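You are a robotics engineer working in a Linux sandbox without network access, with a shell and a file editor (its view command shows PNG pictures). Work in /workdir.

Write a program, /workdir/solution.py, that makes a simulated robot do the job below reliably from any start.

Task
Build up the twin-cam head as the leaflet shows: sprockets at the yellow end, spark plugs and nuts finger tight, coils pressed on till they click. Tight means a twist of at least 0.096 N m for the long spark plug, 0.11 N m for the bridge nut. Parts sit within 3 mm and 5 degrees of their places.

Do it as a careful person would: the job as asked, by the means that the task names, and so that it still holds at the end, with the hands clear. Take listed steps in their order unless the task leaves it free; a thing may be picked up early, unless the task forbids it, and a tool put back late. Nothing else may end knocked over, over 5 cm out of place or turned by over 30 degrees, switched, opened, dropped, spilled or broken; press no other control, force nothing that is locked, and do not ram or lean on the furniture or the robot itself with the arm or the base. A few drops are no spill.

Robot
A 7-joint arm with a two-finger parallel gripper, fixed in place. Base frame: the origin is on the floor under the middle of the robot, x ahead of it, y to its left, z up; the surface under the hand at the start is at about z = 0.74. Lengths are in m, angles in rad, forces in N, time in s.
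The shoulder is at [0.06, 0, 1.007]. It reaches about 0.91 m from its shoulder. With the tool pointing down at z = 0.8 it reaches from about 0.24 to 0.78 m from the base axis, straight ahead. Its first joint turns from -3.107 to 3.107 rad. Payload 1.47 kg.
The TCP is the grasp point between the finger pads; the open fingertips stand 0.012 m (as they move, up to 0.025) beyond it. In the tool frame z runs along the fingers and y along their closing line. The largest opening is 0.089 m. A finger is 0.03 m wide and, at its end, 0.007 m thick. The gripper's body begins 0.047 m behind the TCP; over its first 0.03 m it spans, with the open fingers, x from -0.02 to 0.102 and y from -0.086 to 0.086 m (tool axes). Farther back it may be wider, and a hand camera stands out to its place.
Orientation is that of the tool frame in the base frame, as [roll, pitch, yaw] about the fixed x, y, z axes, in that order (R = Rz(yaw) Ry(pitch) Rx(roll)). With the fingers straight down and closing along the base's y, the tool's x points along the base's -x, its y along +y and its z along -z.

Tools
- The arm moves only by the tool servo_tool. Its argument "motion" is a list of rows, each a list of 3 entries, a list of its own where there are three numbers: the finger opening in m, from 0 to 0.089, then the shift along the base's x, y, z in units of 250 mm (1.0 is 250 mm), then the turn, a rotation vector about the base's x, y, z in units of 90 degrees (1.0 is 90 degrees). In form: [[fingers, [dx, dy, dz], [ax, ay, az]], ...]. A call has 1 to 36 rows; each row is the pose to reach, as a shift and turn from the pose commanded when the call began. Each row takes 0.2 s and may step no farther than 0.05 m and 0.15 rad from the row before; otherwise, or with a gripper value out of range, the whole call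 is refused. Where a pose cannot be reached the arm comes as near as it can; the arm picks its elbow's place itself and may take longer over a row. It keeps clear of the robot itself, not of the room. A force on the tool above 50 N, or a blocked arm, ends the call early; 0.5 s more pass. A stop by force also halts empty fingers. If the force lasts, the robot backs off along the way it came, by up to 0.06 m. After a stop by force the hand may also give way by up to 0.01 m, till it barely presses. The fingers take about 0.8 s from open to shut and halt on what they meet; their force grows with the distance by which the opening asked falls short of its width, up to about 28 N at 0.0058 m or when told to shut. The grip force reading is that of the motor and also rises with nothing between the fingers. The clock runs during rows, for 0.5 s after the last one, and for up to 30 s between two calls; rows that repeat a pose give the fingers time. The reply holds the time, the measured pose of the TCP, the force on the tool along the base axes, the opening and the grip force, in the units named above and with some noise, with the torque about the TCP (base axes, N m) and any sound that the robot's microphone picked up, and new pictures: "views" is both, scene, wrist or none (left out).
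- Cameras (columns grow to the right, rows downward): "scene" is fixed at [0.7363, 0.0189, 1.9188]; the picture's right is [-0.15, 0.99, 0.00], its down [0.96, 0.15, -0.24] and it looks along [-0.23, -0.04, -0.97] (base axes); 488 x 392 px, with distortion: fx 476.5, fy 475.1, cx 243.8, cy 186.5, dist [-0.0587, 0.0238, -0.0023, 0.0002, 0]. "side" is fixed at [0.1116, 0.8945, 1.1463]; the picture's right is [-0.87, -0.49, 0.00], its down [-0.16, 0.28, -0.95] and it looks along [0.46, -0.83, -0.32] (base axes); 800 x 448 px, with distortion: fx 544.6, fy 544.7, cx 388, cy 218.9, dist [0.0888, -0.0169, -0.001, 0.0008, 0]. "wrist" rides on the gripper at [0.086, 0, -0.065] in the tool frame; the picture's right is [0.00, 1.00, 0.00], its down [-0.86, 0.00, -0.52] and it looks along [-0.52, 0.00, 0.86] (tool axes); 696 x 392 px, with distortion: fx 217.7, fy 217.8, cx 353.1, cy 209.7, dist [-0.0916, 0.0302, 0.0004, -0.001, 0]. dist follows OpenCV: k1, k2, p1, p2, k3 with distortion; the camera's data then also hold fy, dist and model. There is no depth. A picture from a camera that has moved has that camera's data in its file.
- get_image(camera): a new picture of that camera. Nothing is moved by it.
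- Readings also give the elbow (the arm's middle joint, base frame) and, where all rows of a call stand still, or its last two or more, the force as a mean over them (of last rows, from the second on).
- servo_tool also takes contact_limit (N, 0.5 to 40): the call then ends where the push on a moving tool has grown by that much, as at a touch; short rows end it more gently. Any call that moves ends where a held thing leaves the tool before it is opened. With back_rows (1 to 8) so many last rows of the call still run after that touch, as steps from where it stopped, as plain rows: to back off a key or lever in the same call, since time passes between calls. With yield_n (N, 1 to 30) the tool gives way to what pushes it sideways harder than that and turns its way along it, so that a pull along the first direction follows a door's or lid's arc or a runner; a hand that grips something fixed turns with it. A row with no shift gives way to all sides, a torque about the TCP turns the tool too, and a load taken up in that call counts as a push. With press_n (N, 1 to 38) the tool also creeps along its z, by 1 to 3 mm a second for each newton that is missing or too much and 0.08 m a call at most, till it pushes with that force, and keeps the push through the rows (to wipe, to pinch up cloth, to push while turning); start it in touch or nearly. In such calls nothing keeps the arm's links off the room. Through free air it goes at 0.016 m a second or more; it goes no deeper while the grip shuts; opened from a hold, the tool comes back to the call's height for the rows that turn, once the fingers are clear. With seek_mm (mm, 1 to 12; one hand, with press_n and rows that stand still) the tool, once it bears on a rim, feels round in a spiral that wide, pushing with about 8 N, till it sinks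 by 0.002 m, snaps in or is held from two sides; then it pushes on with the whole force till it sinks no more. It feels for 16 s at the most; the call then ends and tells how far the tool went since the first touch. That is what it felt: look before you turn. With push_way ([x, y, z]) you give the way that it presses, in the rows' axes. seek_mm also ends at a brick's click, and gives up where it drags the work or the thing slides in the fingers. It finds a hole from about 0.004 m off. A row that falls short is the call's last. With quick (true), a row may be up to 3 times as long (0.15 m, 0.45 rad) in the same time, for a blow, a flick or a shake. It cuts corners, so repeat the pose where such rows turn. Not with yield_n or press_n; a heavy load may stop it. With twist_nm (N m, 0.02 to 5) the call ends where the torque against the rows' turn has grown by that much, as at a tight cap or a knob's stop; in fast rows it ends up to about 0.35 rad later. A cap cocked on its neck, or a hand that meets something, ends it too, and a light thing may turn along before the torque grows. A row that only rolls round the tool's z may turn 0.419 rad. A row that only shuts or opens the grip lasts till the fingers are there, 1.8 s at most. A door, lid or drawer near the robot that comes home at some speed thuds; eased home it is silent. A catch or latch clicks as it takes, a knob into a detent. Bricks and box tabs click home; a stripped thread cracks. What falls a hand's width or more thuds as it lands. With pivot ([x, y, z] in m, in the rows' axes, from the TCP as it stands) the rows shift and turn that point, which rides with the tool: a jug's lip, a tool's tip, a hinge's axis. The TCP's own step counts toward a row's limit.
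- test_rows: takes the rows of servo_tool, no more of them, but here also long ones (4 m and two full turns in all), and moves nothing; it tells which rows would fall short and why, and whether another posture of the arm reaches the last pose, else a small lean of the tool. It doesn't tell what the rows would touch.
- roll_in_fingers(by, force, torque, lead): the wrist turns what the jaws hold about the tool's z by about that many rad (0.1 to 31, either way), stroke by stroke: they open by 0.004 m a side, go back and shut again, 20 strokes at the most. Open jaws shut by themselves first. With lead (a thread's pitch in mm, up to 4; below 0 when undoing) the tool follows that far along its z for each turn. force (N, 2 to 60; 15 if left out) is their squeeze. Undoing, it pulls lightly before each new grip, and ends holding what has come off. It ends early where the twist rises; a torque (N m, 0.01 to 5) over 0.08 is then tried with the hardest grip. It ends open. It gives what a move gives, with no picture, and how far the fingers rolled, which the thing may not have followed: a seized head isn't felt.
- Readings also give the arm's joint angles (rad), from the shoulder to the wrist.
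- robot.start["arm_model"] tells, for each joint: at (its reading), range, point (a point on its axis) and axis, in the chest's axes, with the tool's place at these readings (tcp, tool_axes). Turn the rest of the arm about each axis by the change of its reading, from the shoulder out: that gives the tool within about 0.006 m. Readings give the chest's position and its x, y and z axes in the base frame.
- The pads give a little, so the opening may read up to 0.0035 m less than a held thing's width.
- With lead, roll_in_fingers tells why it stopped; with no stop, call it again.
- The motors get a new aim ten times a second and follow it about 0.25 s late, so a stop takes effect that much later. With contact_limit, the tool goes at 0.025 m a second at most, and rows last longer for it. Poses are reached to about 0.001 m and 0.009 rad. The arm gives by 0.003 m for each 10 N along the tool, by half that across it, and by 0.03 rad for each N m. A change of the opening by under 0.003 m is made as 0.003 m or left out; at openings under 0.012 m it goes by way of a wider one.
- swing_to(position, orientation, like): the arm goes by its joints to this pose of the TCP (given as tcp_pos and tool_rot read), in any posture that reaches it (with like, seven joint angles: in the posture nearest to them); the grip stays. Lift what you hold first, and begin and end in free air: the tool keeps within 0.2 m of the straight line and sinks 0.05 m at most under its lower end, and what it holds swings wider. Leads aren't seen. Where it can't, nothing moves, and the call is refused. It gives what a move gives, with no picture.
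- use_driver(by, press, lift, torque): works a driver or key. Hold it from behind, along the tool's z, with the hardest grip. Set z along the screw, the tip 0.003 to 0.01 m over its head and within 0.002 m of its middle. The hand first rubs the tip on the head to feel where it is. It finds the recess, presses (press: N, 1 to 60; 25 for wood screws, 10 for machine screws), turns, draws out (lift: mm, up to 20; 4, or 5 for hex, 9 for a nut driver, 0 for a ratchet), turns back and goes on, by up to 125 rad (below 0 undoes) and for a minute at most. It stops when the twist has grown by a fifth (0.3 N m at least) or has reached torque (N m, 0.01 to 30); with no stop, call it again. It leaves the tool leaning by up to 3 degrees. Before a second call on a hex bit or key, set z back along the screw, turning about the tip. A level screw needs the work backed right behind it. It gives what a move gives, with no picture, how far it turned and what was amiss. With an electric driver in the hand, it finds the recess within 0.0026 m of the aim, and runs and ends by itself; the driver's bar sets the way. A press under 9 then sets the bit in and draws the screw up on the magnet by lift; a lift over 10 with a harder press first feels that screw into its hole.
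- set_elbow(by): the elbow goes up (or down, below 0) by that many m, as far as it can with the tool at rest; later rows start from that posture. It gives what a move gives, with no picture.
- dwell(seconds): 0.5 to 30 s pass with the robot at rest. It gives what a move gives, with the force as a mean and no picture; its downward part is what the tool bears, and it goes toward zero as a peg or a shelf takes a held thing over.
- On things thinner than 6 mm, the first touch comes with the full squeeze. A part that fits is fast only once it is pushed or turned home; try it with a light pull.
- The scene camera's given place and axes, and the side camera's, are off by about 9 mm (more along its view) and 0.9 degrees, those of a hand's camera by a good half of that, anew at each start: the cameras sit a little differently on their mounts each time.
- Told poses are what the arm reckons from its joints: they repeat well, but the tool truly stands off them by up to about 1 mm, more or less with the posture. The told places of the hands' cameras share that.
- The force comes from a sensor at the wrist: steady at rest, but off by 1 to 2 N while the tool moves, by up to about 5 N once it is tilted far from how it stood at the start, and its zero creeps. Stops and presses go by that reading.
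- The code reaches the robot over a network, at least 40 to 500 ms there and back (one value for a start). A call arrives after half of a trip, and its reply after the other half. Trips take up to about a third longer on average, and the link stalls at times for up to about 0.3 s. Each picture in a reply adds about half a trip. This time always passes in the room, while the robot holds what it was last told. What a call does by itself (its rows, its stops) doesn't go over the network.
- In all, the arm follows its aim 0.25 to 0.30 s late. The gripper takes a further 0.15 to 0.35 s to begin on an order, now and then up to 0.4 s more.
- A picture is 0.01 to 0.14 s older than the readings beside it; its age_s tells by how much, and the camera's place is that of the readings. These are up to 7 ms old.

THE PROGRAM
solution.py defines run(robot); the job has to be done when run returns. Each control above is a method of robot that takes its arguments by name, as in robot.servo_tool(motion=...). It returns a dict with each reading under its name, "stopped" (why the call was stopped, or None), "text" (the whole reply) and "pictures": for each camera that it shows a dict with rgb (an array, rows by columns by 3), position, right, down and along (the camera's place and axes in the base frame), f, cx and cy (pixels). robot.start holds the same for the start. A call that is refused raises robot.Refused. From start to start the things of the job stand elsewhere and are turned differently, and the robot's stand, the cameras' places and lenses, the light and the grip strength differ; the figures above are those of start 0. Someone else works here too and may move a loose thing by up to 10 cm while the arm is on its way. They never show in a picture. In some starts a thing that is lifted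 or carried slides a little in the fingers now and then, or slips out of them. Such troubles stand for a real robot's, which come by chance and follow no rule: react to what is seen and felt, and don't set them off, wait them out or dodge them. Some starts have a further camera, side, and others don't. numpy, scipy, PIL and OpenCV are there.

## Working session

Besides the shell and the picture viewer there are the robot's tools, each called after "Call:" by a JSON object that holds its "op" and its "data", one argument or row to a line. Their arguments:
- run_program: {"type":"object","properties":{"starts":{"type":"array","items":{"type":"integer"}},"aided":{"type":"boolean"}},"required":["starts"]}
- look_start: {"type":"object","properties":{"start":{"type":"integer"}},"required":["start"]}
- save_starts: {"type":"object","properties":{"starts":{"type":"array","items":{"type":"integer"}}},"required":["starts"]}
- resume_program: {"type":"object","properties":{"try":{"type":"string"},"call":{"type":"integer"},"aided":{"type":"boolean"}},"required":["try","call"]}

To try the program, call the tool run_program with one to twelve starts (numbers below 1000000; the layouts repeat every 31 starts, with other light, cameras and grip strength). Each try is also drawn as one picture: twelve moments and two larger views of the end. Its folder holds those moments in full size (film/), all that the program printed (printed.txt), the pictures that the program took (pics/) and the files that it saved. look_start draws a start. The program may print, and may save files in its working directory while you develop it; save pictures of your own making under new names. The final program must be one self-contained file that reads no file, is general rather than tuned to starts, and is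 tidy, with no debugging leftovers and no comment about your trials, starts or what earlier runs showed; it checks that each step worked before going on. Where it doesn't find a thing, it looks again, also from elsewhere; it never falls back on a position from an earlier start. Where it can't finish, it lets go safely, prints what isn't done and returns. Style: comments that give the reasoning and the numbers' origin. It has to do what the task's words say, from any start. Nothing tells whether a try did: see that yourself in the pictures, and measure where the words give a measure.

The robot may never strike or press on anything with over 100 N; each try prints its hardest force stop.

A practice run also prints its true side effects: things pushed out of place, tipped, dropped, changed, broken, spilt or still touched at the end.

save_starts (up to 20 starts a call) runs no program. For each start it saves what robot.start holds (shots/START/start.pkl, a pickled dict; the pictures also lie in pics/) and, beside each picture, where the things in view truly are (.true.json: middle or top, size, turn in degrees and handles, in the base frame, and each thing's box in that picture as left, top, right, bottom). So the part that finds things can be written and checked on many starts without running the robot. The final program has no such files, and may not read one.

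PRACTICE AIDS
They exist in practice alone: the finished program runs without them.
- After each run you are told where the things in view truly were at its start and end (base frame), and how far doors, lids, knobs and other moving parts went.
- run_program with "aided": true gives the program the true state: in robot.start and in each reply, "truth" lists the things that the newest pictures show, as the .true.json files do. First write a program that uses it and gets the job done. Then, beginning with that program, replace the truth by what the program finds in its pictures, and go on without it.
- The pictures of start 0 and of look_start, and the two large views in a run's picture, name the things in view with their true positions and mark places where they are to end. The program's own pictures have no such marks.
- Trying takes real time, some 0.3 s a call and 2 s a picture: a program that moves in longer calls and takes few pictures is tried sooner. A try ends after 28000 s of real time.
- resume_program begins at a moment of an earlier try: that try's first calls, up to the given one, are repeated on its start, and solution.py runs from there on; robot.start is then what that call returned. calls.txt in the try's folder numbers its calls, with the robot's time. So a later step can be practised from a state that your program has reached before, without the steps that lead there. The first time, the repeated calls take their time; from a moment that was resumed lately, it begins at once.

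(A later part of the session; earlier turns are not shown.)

Call:
{"op": "run_program", "data": {
  "starts": [42,31,32,33,34,36,37,38],
  "aided": true
}}

```text
start 42: the program ran to its end; ended at 2095 s after 909 calls; force stops 0; side effects: none; picture: runs/027_start42/film.png
truly, at the start (base frame, m): bucket tappet middle [0.387, 0.416, 0.753], turned -146.0 degrees; bucket tappet middle [0.531, 0.478, 0.753], turned -105.0 degrees; bucket tappet middle [0.441, 0.387, 0.753], turned 115.0 degrees; bucket tappet middle [0.648, 0.105, 0.753], turned -98.0 degrees; bucket tappet middle [0.688, -0.017, 0.753], turned -131.0 degrees; bucket tappet middle [0.417, 0.322, 0.753], turned -29.0 degrees; bucket tappet middle [0.403, 0.081, 0.753], turned -129.0 degrees; bucket tappet middle [0.708, 0.272, 0.753], turned 136.0 degrees; inlet camshaft middle [0.538, -0.338, 0.783], turned -77.0 degrees; exhaust camshaft middle [0.691, -0.361, 0.768], turned -60.0 degrees; cam bridge middle [0.383, 0.178, 0.752], turned -74.0 degrees; cam bridge middle [0.432, 0.257, 0.752], turned -90.0 degrees; long spark plug middle [0.364, -0.088, 0.788], turned -84.0 degrees; long spark plug middle [0.37, -0.148, 0.788], turned -84.0 degrees; pencil coil middle [0.306, -0.228, 0.759], turned -180.0 degrees; pencil coil middle [0.351, -0.475, 0.754], turned -175.0 degrees
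truly, at the end (base frame, m): bucket tappet middle [0.475, -0.059, 0.819], turned -49.0 degrees; bucket tappet middle [0.565, -0.059, 0.819], turned 137.0 degrees; bucket tappet middle [0.565, 0.057, 0.819], turned 146.0 degrees; bucket tappet middle [0.565, 0.022, 0.819], turned -83.0 degrees; bucket tappet middle [0.475, -0.022, 0.819], turned -86.0 degrees; bucket tappet middle [0.475, 0.058, 0.819], turned -154.0 degrees; bucket tappet middle [0.475, 0.022, 0.819], turned 59.0 degrees; bucket tappet middle [0.565, -0.023, 0.819], turned 106.0 degrees; inlet camshaft middle [0.475, -0.018, 0.847], turned -90.0 degrees; exhaust camshaft middle [0.565, -0.01, 0.847], turned -90.0 degrees; cam bridge middle [0.521, 0.092, 0.86], turned -90.0 degrees; cam bridge middle [0.52, -0.092, 0.86], turned -90.0 degrees; long spark plug middle [0.52, 0.04, 0.848], turned -47.0 degrees; long spark plug middle [0.52, -0.04, 0.848], turned -48.0 degrees; pencil coil middle [0.514, 0.04, 0.894], turned -90.0 degrees; pencil coil middle [0.514, -0.04, 0.894], turned -90.0 degrees
tappet: it slipped out of the fingers
The head is built up.

start 31: the program ran to its end; ended at 2077 s after 886 calls; force stops 0; side effects: none; picture: runs/027_start31/film.png
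truly, at the start (base frame, m): bucket tappet middle [0.533, 0.255, 0.753], turned 155.0 degrees; bucket tappet middle [0.596, 0.421, 0.753], turned -119.0 degrees; bucket tappet middle [0.74, 0.245, 0.753], turned -10.0 degrees; bucket tappet middle [0.521, 0.437, 0.753], turned -101.0 degrees; bucket tappet middle [0.749, 0.332, 0.753], turned 41.0 degrees; bucket tappet middle [0.398, -0.013, 0.753], turned -34.0 degrees; bucket tappet middle [0.724, 0.45, 0.753], turned 107.0 degrees; bucket tappet middle [0.696, -0.037, 0.753], turned 117.0 degrees; inlet camshaft middle [0.614, -0.33, 0.783], turned -90.0 degrees; exhaust camshaft middle [0.704, -0.321, 0.783], turned -90.0 degrees; cam bridge middle [0.437, 0.123, 0.752], turned -106.0 degrees; cam bridge middle [0.476, 0.196, 0.752], turned 80.0 degrees; long spark plug middle [0.461, -0.213, 0.788], turned -101.0 degrees; long spark plug middle [0.45, -0.272, 0.788], turned -101.0 degrees; pencil coil middle [0.362, -0.318, 0.76], turned -170.0 degrees; pencil coil middle [0.418, -0.45, 0.762], turned -63.0 degrees
truly, at the end (base frame, m): bucket tappet middle [0.525, -0.073, 0.819], turned 125.0 degrees; bucket tappet middle [0.615, -0.072, 0.819], turned -165.0 degrees; bucket tappet middle [0.615, 0.008, 0.819], turned 34.0 degrees; bucket tappet middle [0.525, 0.007, 0.819], turned 139.0 degrees; bucket tappet middle [0.525, -0.108, 0.819], turned 83.0 degrees; bucket tappet middle [0.525, -0.028, 0.819], turned -35.0 degrees; bucket tappet middle [0.615, -0.108, 0.819], turned 2.0 degrees; bucket tappet middle [0.615, -0.028, 0.819], turned 115.0 degrees; inlet camshaft middle [0.525, -0.068, 0.847], turned -90.0 degrees; exhaust camshaft middle [0.615, -0.06, 0.847], turned -90.0 degrees; cam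 bridge middle [0.57, 0.042, 0.86], turned -90.0 degrees; cam bridge middle [0.57, -0.142, 0.86], turned 90.0 degrees; long spark plug middle [0.57, -0.01, 0.848], turned -65.0 degrees; long spark plug middle [0.57, -0.09, 0.848], turned -80.0 degrees; pencil coil middle [0.564, -0.09, 0.894], turned -89.0 degrees; pencil coil middle [0.564, -0.01, 0.894], turned -89.0 degrees
The head is built up.

start 32: the program ran to its end; ended at 2398 s after 848 calls; force stops 0; side effects: none; picture: runs/027_start32/film.png
truly, at the start (base frame, m): bucket tappet middle [0.371, 0.339, 0.753], turned -77.0 degrees; bucket tappet middle [0.709, 0.154, 0.753], turned -45.0 degrees; bucket tappet middle [0.698, 0.011, 0.753], turned -105.0 degrees; bucket tappet middle [0.467, 0.157, 0.753], turned -4.0 degrees; bucket tappet middle [0.328, 0.176, 0.753], turned -127.0 degrees; bucket tappet middle [0.716, 0.425, 0.753], turned 92.0 degrees; bucket tappet middle [0.347, 0.425, 0.753], turned -121.0 degrees; bucket tappet middle [0.632, 0.48, 0.753], turned 103.0 degrees; inlet camshaft middle [0.503, -0.357, 0.783], turned -88.0 degrees; exhaust camshaft middle [0.676, -0.404, 0.768], turned 140.0 degrees; cam bridge middle [0.388, 0.045, 0.752], turned -168.0 degrees; cam bridge middle [0.433, 0.266, 0.752], turned -83.0 degrees; long spark plug middle [0.376, -0.191, 0.788], turned -86.0 degrees; long spark plug middle [0.38, -0.251, 0.788], turned -86.0 degrees; pencil coil middle [0.377, -0.318, 0.799], turned -86.0 degrees; pencil coil middle [0.325, -0.394, 0.754], turned 58.0 degrees
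truly, at the end (base frame, m): bucket tappet middle [0.475, 0.058, 0.819], turned 163.0 degrees; bucket tappet middle [0.565, -0.022, 0.819], turned -75.0 degrees; bucket tappet middle [0.565, 0.022, 0.819], turned -149.0 degrees; bucket tappet middle [0.475, 0.022, 0.819], turned -109.0 degrees; bucket tappet middle [0.475, -0.022, 0.819], turned -157.0 degrees; bucket tappet middle [0.475, -0.058, 0.819], turned 115.0 degrees; bucket tappet middle [0.565, 0.058, 0.819], turned -106.0 degrees; bucket tappet middle [0.565, -0.058, 0.819], turned -15.0 degrees; inlet camshaft middle [0.475, -0.018, 0.847], turned -90.0 degrees; exhaust camshaft middle [0.565, -0.01, 0.847], turned -90.0 degrees; cam bridge middle [0.521, -0.093, 0.86], turned 90.0 degrees; cam bridge middle [0.52, 0.091, 0.86], turned -90.0 degrees; long spark plug middle [0.52, 0.04, 0.848], turned -50.0 degrees; long spark plug middle [0.52, -0.04, 0.848], turned -36.0 degrees; pencil coil middle [0.514, 0.04, 0.894], turned -90.0 degrees; pencil coil middle [0.514, -0.04, 0.894], turned -90.0 degrees
tappet: the tappet is not where it was expected
The head is built up.

start 33: the program ran to its end; ended at 3077 s after 1361 calls; force stops 0; side effects: none; picture: runs/027_start33/film.png
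truly, at the start (base frame, m): bucket tappet middle [0.714, 0.366, 0.753], turned 33.0 degrees; bucket tappet middle [0.541, 0.501, 0.753], turned -22.0 degrees; bucket tappet middle [0.691, 0.082, 0.753], turned -155.0 degrees; bucket tappet middle [0.669, 0.438, 0.753], turned -163.0 degrees; bucket tappet middle [0.699, 0.499, 0.753], turned 127.0 degrees; bucket tappet middle [0.425, 0.249, 0.753], turned -115.0 degrees; bucket tappet middle [0.684, 0.288, 0.753], turned 5.0 degrees; bucket tappet middle [0.513, 0.371, 0.753], turned 71.0 degrees; inlet camshaft middle [0.52, -0.263, 0.783], turned -90.0 degrees; exhaust camshaft middle [0.61, -0.255, 0.783], turned -90.0 degrees; cam bridge middle [0.361, 0.504, 0.752], turned -22.0 degrees; cam bridge middle [0.422, 0.205, 0.752], turned 90.0 degrees; long spark plug middle [0.395, -0.15, 0.788], turned -90.0 degrees; long spark plug middle [0.395, -0.21, 0.788], turned -90.0 degrees; pencil coil middle [0.315, -0.255, 0.754], turned -124.0 degrees; pencil coil middle [0.316, -0.318, 0.754], turned 151.0 degrees
truly, at the end (base frame, m): bucket tappet middle [0.475, 0.108, 0.819], turned 109.0 degrees; bucket tappet middle [0.565, 0.027, 0.819], turned -82.0 degrees; bucket tappet middle [0.565, 0.072, 0.819], turned -136.0 degrees; bucket tappet middle [0.475, -0.008, 0.819], turned 32.0 degrees; bucket tappet middle [0.565, -0.008, 0.819], turned 8.0 degrees; bucket tappet middle [0.475, 0.072, 0.819], turned -161.0 degrees; bucket tappet middle [0.565, 0.108, 0.819], turned 96.0 degrees; bucket tappet middle [0.475, 0.028, 0.819], turned 57.0 degrees; inlet camshaft middle [0.475, 0.032, 0.847], turned -90.0 degrees; exhaust camshaft middle [0.565, 0.04, 0.847], turned -90.0 degrees; cam bridge middle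 [0.52, -0.042, 0.86], turned -90.0 degrees; cam bridge middle [0.519, 0.142, 0.86], turned 90.0 degrees; long spark plug middle [0.52, 0.09, 0.848], turned -38.0 degrees; long spark plug middle [0.52, 0.01, 0.848], turned -54.0 degrees; pencil coil middle [0.514, 0.09, 0.894], turned -89.0 degrees; pencil coil middle [0.514, 0.01, 0.894], turned -90.0 degrees
tappet: the tappet is not where it was expected
tappet: it slipped out of the fingers
tappet: it slipped out of the fingers
tappet: it slipped out of the fingers
nut: it slipped out of the fingers
The head is built up.

start 34: the program ran to its end; ended at 2018 s after 873 calls; force stops 0; side effects: none; picture: runs/027_start34/film.png
truly, at the start (base frame, m): bucket tappet middle [0.805, 0.213, 0.753], turned 105.0 degrees; bucket tappet middle [0.821, 0.305, 0.753], turned -92.0 degrees; bucket tappet middle [0.421, 0.377, 0.753], turned -52.0 degrees; bucket tappet middle [0.493, 0.176, 0.753], turned -153.0 degrees; bucket tappet middle [0.706, 0.141, 0.753], turned -16.0 degrees; bucket tappet middle [0.848, 0.37, 0.753], turned 23.0 degrees; bucket tappet middle [0.41, -0.101, 0.753], turned 92.0 degrees; bucket tappet middle [0.681, 0.465, 0.753], turned -11.0 degrees; inlet camshaft middle [0.58, -0.314, 0.783], turned -112.0 degrees; exhaust camshaft middle [0.666, -0.34, 0.783], turned -112.0 degrees; cam bridge middle [0.517, 0.475, 0.752], turned -27.0 degrees; cam bridge middle [0.393, 0.085, 0.752], turned 26.0 degrees; long spark plug middle [0.445, -0.2, 0.788], turned -90.0 degrees; long spark plug middle [0.445, -0.26, 0.788], turned -90.0 degrees; pencil coil middle [0.347, -0.304, 0.753], turned -153.0 degrees; pencil coil middle [0.416, -0.448, 0.754], turned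 120.0 degrees
truly, at the end (base frame, m): bucket tappet middle [0.525, 0.058, 0.819], turned 24.0 degrees; bucket tappet middle [0.615, 0.058, 0.819], turned -28.0 degrees; bucket tappet middle [0.615, -0.022, 0.819], turned -98.0 degrees; bucket tappet middle [0.525, 0.022, 0.819], turned 176.0 degrees; bucket tappet middle [0.615, 0.022, 0.819], turned -33.0 degrees; bucket tappet middle [0.525, -0.058, 0.819], turned -1.0 degrees; bucket tappet middle [0.525, -0.022, 0.819], turned 122.0 degrees; bucket tappet middle [0.615, -0.058, 0.819], turned -111.0 degrees; inlet camshaft middle [0.525, -0.019, 0.847], turned -90.0 degrees; exhaust camshaft middle [0.615, -0.01, 0.847], turned -90.0 degrees; cam bridge middle [0.57, -0.092, 0.86], turned -90.0 degrees; cam bridge middle [0.57, 0.092, 0.86], turned 90.0 degrees; long spark plug middle [0.57, 0.04, 0.848], turned -53.0 degrees; long spark plug middle [0.57, -0.04, 0.848], turned -54.0 degrees; pencil coil middle [0.564, 0.04, 0.894], turned -90.0 degrees; pencil coil middle [0.564, -0.04, 0.894], turned -90.0 degrees
The head is built up.

start 36: the program ran to its end; ended at 2140 s after 897 calls; force stops 0; side effects: none; picture: runs/027_start36/film.png
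truly, at the start (base frame, m): bucket tappet middle [0.701, 0.444, 0.753], turned -107.0 degrees; bucket tappet middle [0.376, 0.378, 0.753], turned 180.0 degrees; bucket tappet middle [0.641, 0.06, 0.753], turned 120.0 degrees; bucket tappet middle [0.636, -0.025, 0.753], turned -102.0 degrees; bucket tappet middle [0.505, 0.276, 0.753], turned 164.0 degrees; bucket tappet middle [0.401, -0.056, 0.753], turned 156.0 degrees; bucket tappet middle [0.534, 0.494, 0.753], turned 103.0 degrees; bucket tappet middle [0.703, 0.299, 0.753], turned 154.0 degrees; inlet camshaft middle [0.511, -0.363, 0.783], turned -90.0 degrees; exhaust camshaft middle [0.698, -0.411, 0.768], turned 145.0 degrees; cam bridge middle [0.412, 0.526, 0.752], turned 113.0 degrees; cam bridge middle [0.378, 0.216, 0.752], turned -122.0 degrees; long spark plug middle [0.399, -0.163, 0.788], turned -84.0 degrees; long spark plug middle [0.405, -0.223, 0.788], turned -84.0 degrees; pencil coil middle [0.312, -0.298, 0.754], turned -76.0 degrees; pencil coil middle [0.294, -0.428, 0.753], turned 157.0 degrees
truly, at the end (base frame, m): bucket tappet middle [0.565, -0.058, 0.819], turned 136.0 degrees; bucket tappet middle [0.475, 0.058, 0.819], turned 62.0 degrees; bucket tappet middle [0.565, 0.022, 0.819], turned 121.0 degrees; bucket tappet middle [0.475, -0.022, 0.819], turned 164.0 degrees; bucket tappet middle [0.475, -0.058, 0.819], turned -100.0 degrees; bucket tappet middle [0.565, 0.058, 0.819], turned 133.0 degrees; bucket tappet middle [0.565, -0.022, 0.819], turned 119.0 degrees; inlet camshaft middle [0.475, -0.019, 0.847], turned -90.0 degrees; exhaust camshaft middle [0.565, -0.01, 0.847], turned -90.0 degrees; cam bridge middle [0.52, -0.093, 0.86], turned 90.0 degrees; cam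 bridge middle [0.52, 0.091, 0.86], turned -90.0 degrees; long spark plug middle [0.52, 0.04, 0.848], turned -47.0 degrees; long spark plug middle [0.52, -0.04, 0.848], turned -47.0 degrees; pencil coil middle [0.513, 0.04, 0.894], turned -90.0 degrees; pencil coil middle [0.513, -0.04, 0.894], turned -90.0 degrees; bridge nut middle [0.451, -0.092, 0.876], turned -126.0 degrees
The head is built up.

start 37: the program ran to its end; ended at 1961 s after 841 calls; force stops 0; side effects: none; picture: runs/027_start37/film.png
truly, at the start (base frame, m): bucket tappet middle [0.485, 0.215, 0.753], turned -28.0 degrees; bucket tappet middle [0.541, 0.289, 0.753], turned -132.0 degrees; bucket tappet middle [0.494, 0.385, 0.753], turned 163.0 degrees; bucket tappet middle [0.704, -0.009, 0.753], turned 68.0 degrees; bucket tappet middle [0.444, 0.318, 0.753], turned 99.0 degrees; bucket tappet middle [0.618, 0.426, 0.753], turned 152.0 degrees; bucket tappet middle [0.417, -0.116, 0.753], turned -8.0 degrees; bucket tappet middle [0.839, 0.164, 0.753], turned -7.0 degrees; inlet camshaft middle [0.59, -0.361, 0.783], turned -87.0 degrees; exhaust camshaft middle [0.679, -0.348, 0.783], turned -87.0 degrees; cam bridge middle [0.457, 0.057, 0.752], turned 180.0 degrees; cam bridge middle [0.394, 0.018, 0.752], turned 11.0 degrees; long spark plug middle [0.48, -0.314, 0.788], turned -118.0 degrees; long spark plug middle [0.452, -0.367, 0.788], turned -118.0 degrees; pencil coil middle [0.335, -0.429, 0.752], turned 155.0 degrees; pencil coil middle [0.439, -0.597, 0.754], turned -11.0 degrees
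truly, at the end (base frame, m): bucket tappet middle [0.525, -0.122, 0.819], turned -57.0 degrees; bucket tappet middle [0.615, -0.123, 0.819], turned -162.0 degrees; bucket tappet middle [0.615, -0.042, 0.819], turned -166.0 degrees; bucket tappet middle [0.615, -0.078, 0.819], turned 21.0 degrees; bucket tappet middle [0.525, -0.042, 0.819], turned -21.0 degrees; bucket tappet middle [0.525, -0.158, 0.819], turned 19.0 degrees; bucket tappet middle [0.525, -0.078, 0.819], turned 9.0 degrees; bucket tappet middle [0.615, -0.159, 0.819], turned -97.0 degrees; inlet camshaft middle [0.525, -0.119, 0.847], turned -90.0 degrees; exhaust camshaft middle [0.615, -0.11, 0.847], turned -90.0 degrees; cam bridge middle [0.57, -0.008, 0.86], turned 90.0 degrees; cam bridge middle [0.57, -0.193, 0.86], turned 90.0 degrees; long spark plug middle [0.57, -0.06, 0.848], turned -82.0 degrees; long spark plug middle [0.57, -0.14, 0.848], turned -82.0 degrees; pencil coil middle [0.564, -0.06, 0.894], turned -90.0 degrees; pencil coil middle [0.564, -0.14, 0.894], turned -90.0 degrees
tappet: the tappet is not where it was expected
The head is built up.

start 38: the program ran to its end; ended at 2273 s after 910 calls; force stops 0; side effects: none; picture: runs/027_start38/film.png
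truly, at the start (base frame, m): bucket tappet middle [0.592, 0.486, 0.753], turned -49.0 degrees; bucket tappet middle [0.39, 0.488, 0.753], turned 33.0 degrees; bucket tappet middle [0.561, -0.016, 0.753], turned -137.0 degrees; bucket tappet middle [0.685, 0.323, 0.753], turned -106.0 degrees; bucket tappet middle [0.548, 0.081, 0.753], turned 148.0 degrees; bucket tappet middle [0.602, 0.409, 0.753], turned -20.0 degrees; bucket tappet middle [0.311, 0.572, 0.753], turned -104.0 degrees; bucket tappet middle [0.55, 0.175, 0.753], turned 144.0 degrees; inlet camshaft middle [0.447, -0.284, 0.783], turned -80.0 degrees; exhaust camshaft middle [0.608, -0.324, 0.768], turned 129.0 degrees; cam bridge middle [0.272, 0.094, 0.752], turned 163.0 degrees; cam bridge middle [0.294, 0.239, 0.752], turned -98.0 degrees; long spark plug middle [0.297, -0.119, 0.788], turned -93.0 degrees; long spark plug middle [0.294, -0.179, 0.788], turned -92.0 degrees; pencil coil middle [0.238, -0.266, 0.76], turned 14.0 degrees; pencil coil middle [0.325, -0.335, 0.756], turned -39.0 degrees
truly, at the end (base frame, m): bucket tappet middle [0.465, -0.008, 0.819], turned -172.0 degrees; bucket tappet middle [0.375, 0.108, 0.819], turned 78.0 degrees; bucket tappet middle [0.465, 0.072, 0.819], turned -123.0 degrees; bucket tappet middle [0.375, -0.008, 0.819], turned -149.0 degrees; bucket tappet middle [0.375, 0.072, 0.819], turned 148.0 degrees; bucket tappet middle [0.465, 0.028, 0.819], turned -50.0 degrees; bucket tappet middle [0.465, 0.108, 0.819], turned -89.0 degrees; bucket tappet middle [0.375, 0.028, 0.819], turned 146.0 degrees; inlet camshaft middle [0.375, 0.031, 0.847], turned -90.0 degrees; exhaust camshaft middle [0.465, 0.04, 0.847], turned -90.0 degrees; cam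 bridge middle [0.419, 0.141, 0.86], turned 90.0 degrees; cam bridge middle [0.419, -0.043, 0.86], turned -90.0 degrees; long spark plug middle [0.42, 0.09, 0.848], turned -43.0 degrees; long spark plug middle [0.42, 0.01, 0.848], turned -56.0 degrees; pencil coil middle [0.414, 0.01, 0.895], turned -90.0 degrees; pencil coil middle [0.414, 0.09, 0.894], turned -90.0 degrees
The head is built up.
```

```bash
cd /workdir && ls && ls runs 2>/dev/null | tail -20; cat fin.py; cat lg.sh; cat build.sh; wc -l src/*.py core.py
```

```text
__pycache__
ba0.py
ba1.py
build.sh
core.py
d1.py
d10.py
d11.py
d12.py
d13.py
d14.py
d15.py
d16.py
d17.py
d18.py
d19.py
d2.py
d3.py
d4.py
d5.py
d6.py
d7.py
d8.py
d9.py
data.py
dev.py
ef.py
exp1.py
fin.py
kin0.py
lg.sh
lib0.py
lib1.py
m5.py
mock.py
ov.py
pics
runs
scene.py
shots
solution.py
src
src_016
src_017
src_018
src_025
start0
t1.py
t2.py
t2b.py
t2c.py
t3.py
t4.py
t5.py
t6.py
t7.py
t8.py
t9.py
tr.py
v
v004.npy
viz.py
wire.py
wrapper.py
x004.npy
024_start18
024_start19
025_start1
025_start17
025_start18
025_start20
026_start18
026_start20
026_start35
026_start42
026_start49
026_start51
027_start31
027_start32
027_start33
027_start34
027_start36
027_start37
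027_start38
027_start42
"""end state + troubles of runs"""
import sys,pickle,re,numpy as np
for run in sys.argv[1:]:
    L=pickle.load(open(f'/workdir/runs/{run}/log.pkl','rb')); t=L['views'][-1]['truth']
    txt=open(f'/workdir/runs/{run}/log.txt').read()
    print('==',run,'views',len(L['views']),'real',sum(map(int,re.findall(r' real (\d+)',txt))))
    if t: print('  tilts',[(x['name'][:6],x['tilt']) for x in t if x['tilt'] or 'shaft' in x['name']])
    print('  rolled',[float(x) for x in re.findall(r'   screw .*?\] ([\d.]+) \[',txt)])
    seen=[]
    for l in txt.split('\n'):
        if re.search('TROUBLE|CHANGED|REFUSED|out of reach|>> search|limit at|Traceback|crack',l):
            l=re.sub(' +',' ',l)[:150]
            if l[:40] not in seen[-1:]: print('  ',l)
            seen.append(l[:40])
#!/bin/bash
# lg.sh run from to
sed -n "${2:-1},${3:-\$}p" runs/$1/log.txt | sed -e 's/ q \[.*//' -e "s/stopped in row [0-9]*: the force on the tool changed.*/touch/" -e "s/'mean force: [^]]*]'//" -e 's/  */ /g' | grep -v "look [0-9]* sweep" | cut -c1-200
#!/bin/sh
cd /workdir && cat src/[a-z]_*.py > core.py
   176 src/a_geometry.py
   323 src/b_models.py
   297 src/c_vision.py
   216 src/d_arm.py
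   253 src/e_bench.py
   204 src/e_finder.py
   219 src/f_grips.py
   339 src/g_job.py
  2027 core.py
  4054 total
```

```bash
cd /workdir && python3 fin.py 027_start31 027_start32 027_start33 027_start34 027_start36 027_start37 027_start38 027_start42; ls runs/027_start36 runs/027_start36/film
```

```text
== 027_start31 views 190 real 3083
  tilts [('inlet ', 0), ('exhaus', 0)]
  rolled [25.02, 25.23, 37.65, 37.62, 37.39, 43.97]
    grip [119] kept 0.54 best 0.65 gap 0.0187 CHANGED [ 0.1 -0.2 -0. ] [ 3.8 -0.5 -0.2]
== 027_start32 views 188 real 2956
  tilts [('inlet ', 0), ('exhaus', 0)]
  rolled [25.07, 25.02, 37.58, 37.65, 38.37, 38.53]
   !! TROUBLE take the tappet is not where it was expected 792
   >> search tappet F_TAPPET [0.3882 0.3635 0.7523] z[-0.08 0.06 1. ] x[1. 0.05 0.08] 795
== 027_start33 views 344 real 3821
  tilts [('inlet ', 0), ('exhaus', 0)]
  rolled [25.0, 24.98, 38.37, 37.6, 38.86, 38.58]
   !! TROUBLE take the tappet is not where it was expected 462
   >> search tappet TAPPET [0.6849 0.2877 0.7534] z[0. 0. 1.] x[1. 0. 0.] 464
   !! TROUBLE put_down it slipped out of the fingers 835
   >> search tappet F_TAPPET [0.4635 0.3267 0.7659] z[-0. -0. 1.] x[0.77 0.63 0. ] 837
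   !! TROUBLE examine the tappet is not where it was expected 859
   !! TROUBLE put_down it slipped out of the fingers 921
   >> search tappet F_TAPPET [0.4591 0.3235 0.7716] z[-0.5 -0.86 0.07] x[ 0.45 -0.33 -0.83] 922
   !! TROUBLE examine the tappet is not where it was expected 973
   !! TROUBLE insert it slipped out of the fingers 1429
   >> search tappet F_TAPPET [0.3787 0.2542 0.7786] z[-0.01 -0. 1. ] x[-0.7 -0.71 -0. ] 1430
    grip [232] kept 0.36 best 0.82 gap 0.0184 CHANGED [-0.6 0.1 2.2] [-0. -4.8 0. ]
   !! TROUBLE insert it slipped out of the fingers 1845
   >> search nut F_NUT [0.4308 0.1368 0.9005] z[ 0. -0.01 1. ] x[ 0.87 -0.49 -0. ] 1846
   !! TROUBLE examine the nut is not where it was expected 1872
== 027_start34 views 185 real 2655
  tilts [('inlet ', 0), ('exhaus', 0)]
  rolled [25.02, 25.07, 38.0, 37.67, 37.52, 37.85]
== 027_start36 views 205 real 2742
  tilts [('inlet ', 0), ('exhaus', 12)]
  rolled [25.07, 25.0, 37.99, 37.62, 38.02, 37.53]
== 027_start37 views 184 real 2441
  tilts [('inlet ', 0), ('exhaus', 0)]
  rolled [25.03, 24.98, 37.55, 37.58, 37.51, 37.31]
   !! TROUBLE take the tappet is not where it was expected 357
   >> search tappet TAPPET [ 0.4173 -0.1155 0.7535] z[0. 0. 1.] x[1. 0. 0.] 359
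== 027_start38 views 194 real 2966
  tilts [('inlet ', 0), ('exhaus', 0)]
  rolled [25.05, 25.05, 37.2, 37.62, 37.78, 38.1]
== 027_start42 views 196 real 2809
  tilts [('inlet ', 0), ('exhaus', 0)]
  rolled [25.54, 25.02, 37.99, 37.64, 37.48, 38.53]
   !! TROUBLE insert it slipped out of the fingers 600
   >> search tappet F_TAPPET [0.3494 0.2778 0.7904] z[-0. -0. 1.] x[0.96 0.28 0. ] 601
    grip [99] kept 0.15 best 0.61 gap 0.037 CHANGED [0.5 0.2 6.8] [-0. 5.2 0. ]
    grip [107] kept 0.65 best 0.73 gap 0.0185 CHANGED [0.1 0.2 0. ] [6.5 0.3 0. ]
runs/027_start36:
calls.txt
film
film.png
log.pkl
log.txt
pics
printed.txt
solution.py
views0.pkl
views1.pkl
views2.pkl
views3.pkl
views4.pkl

runs/027_start36/film:
00_0s.png
01_53s.png
02_114s.png
03_213s.png
04_351s.png
05_535s.png
06_734s.png
07_960s.png
08_1184s.png
09_1473s.png
10_1815s.png
11_2140s.png
```

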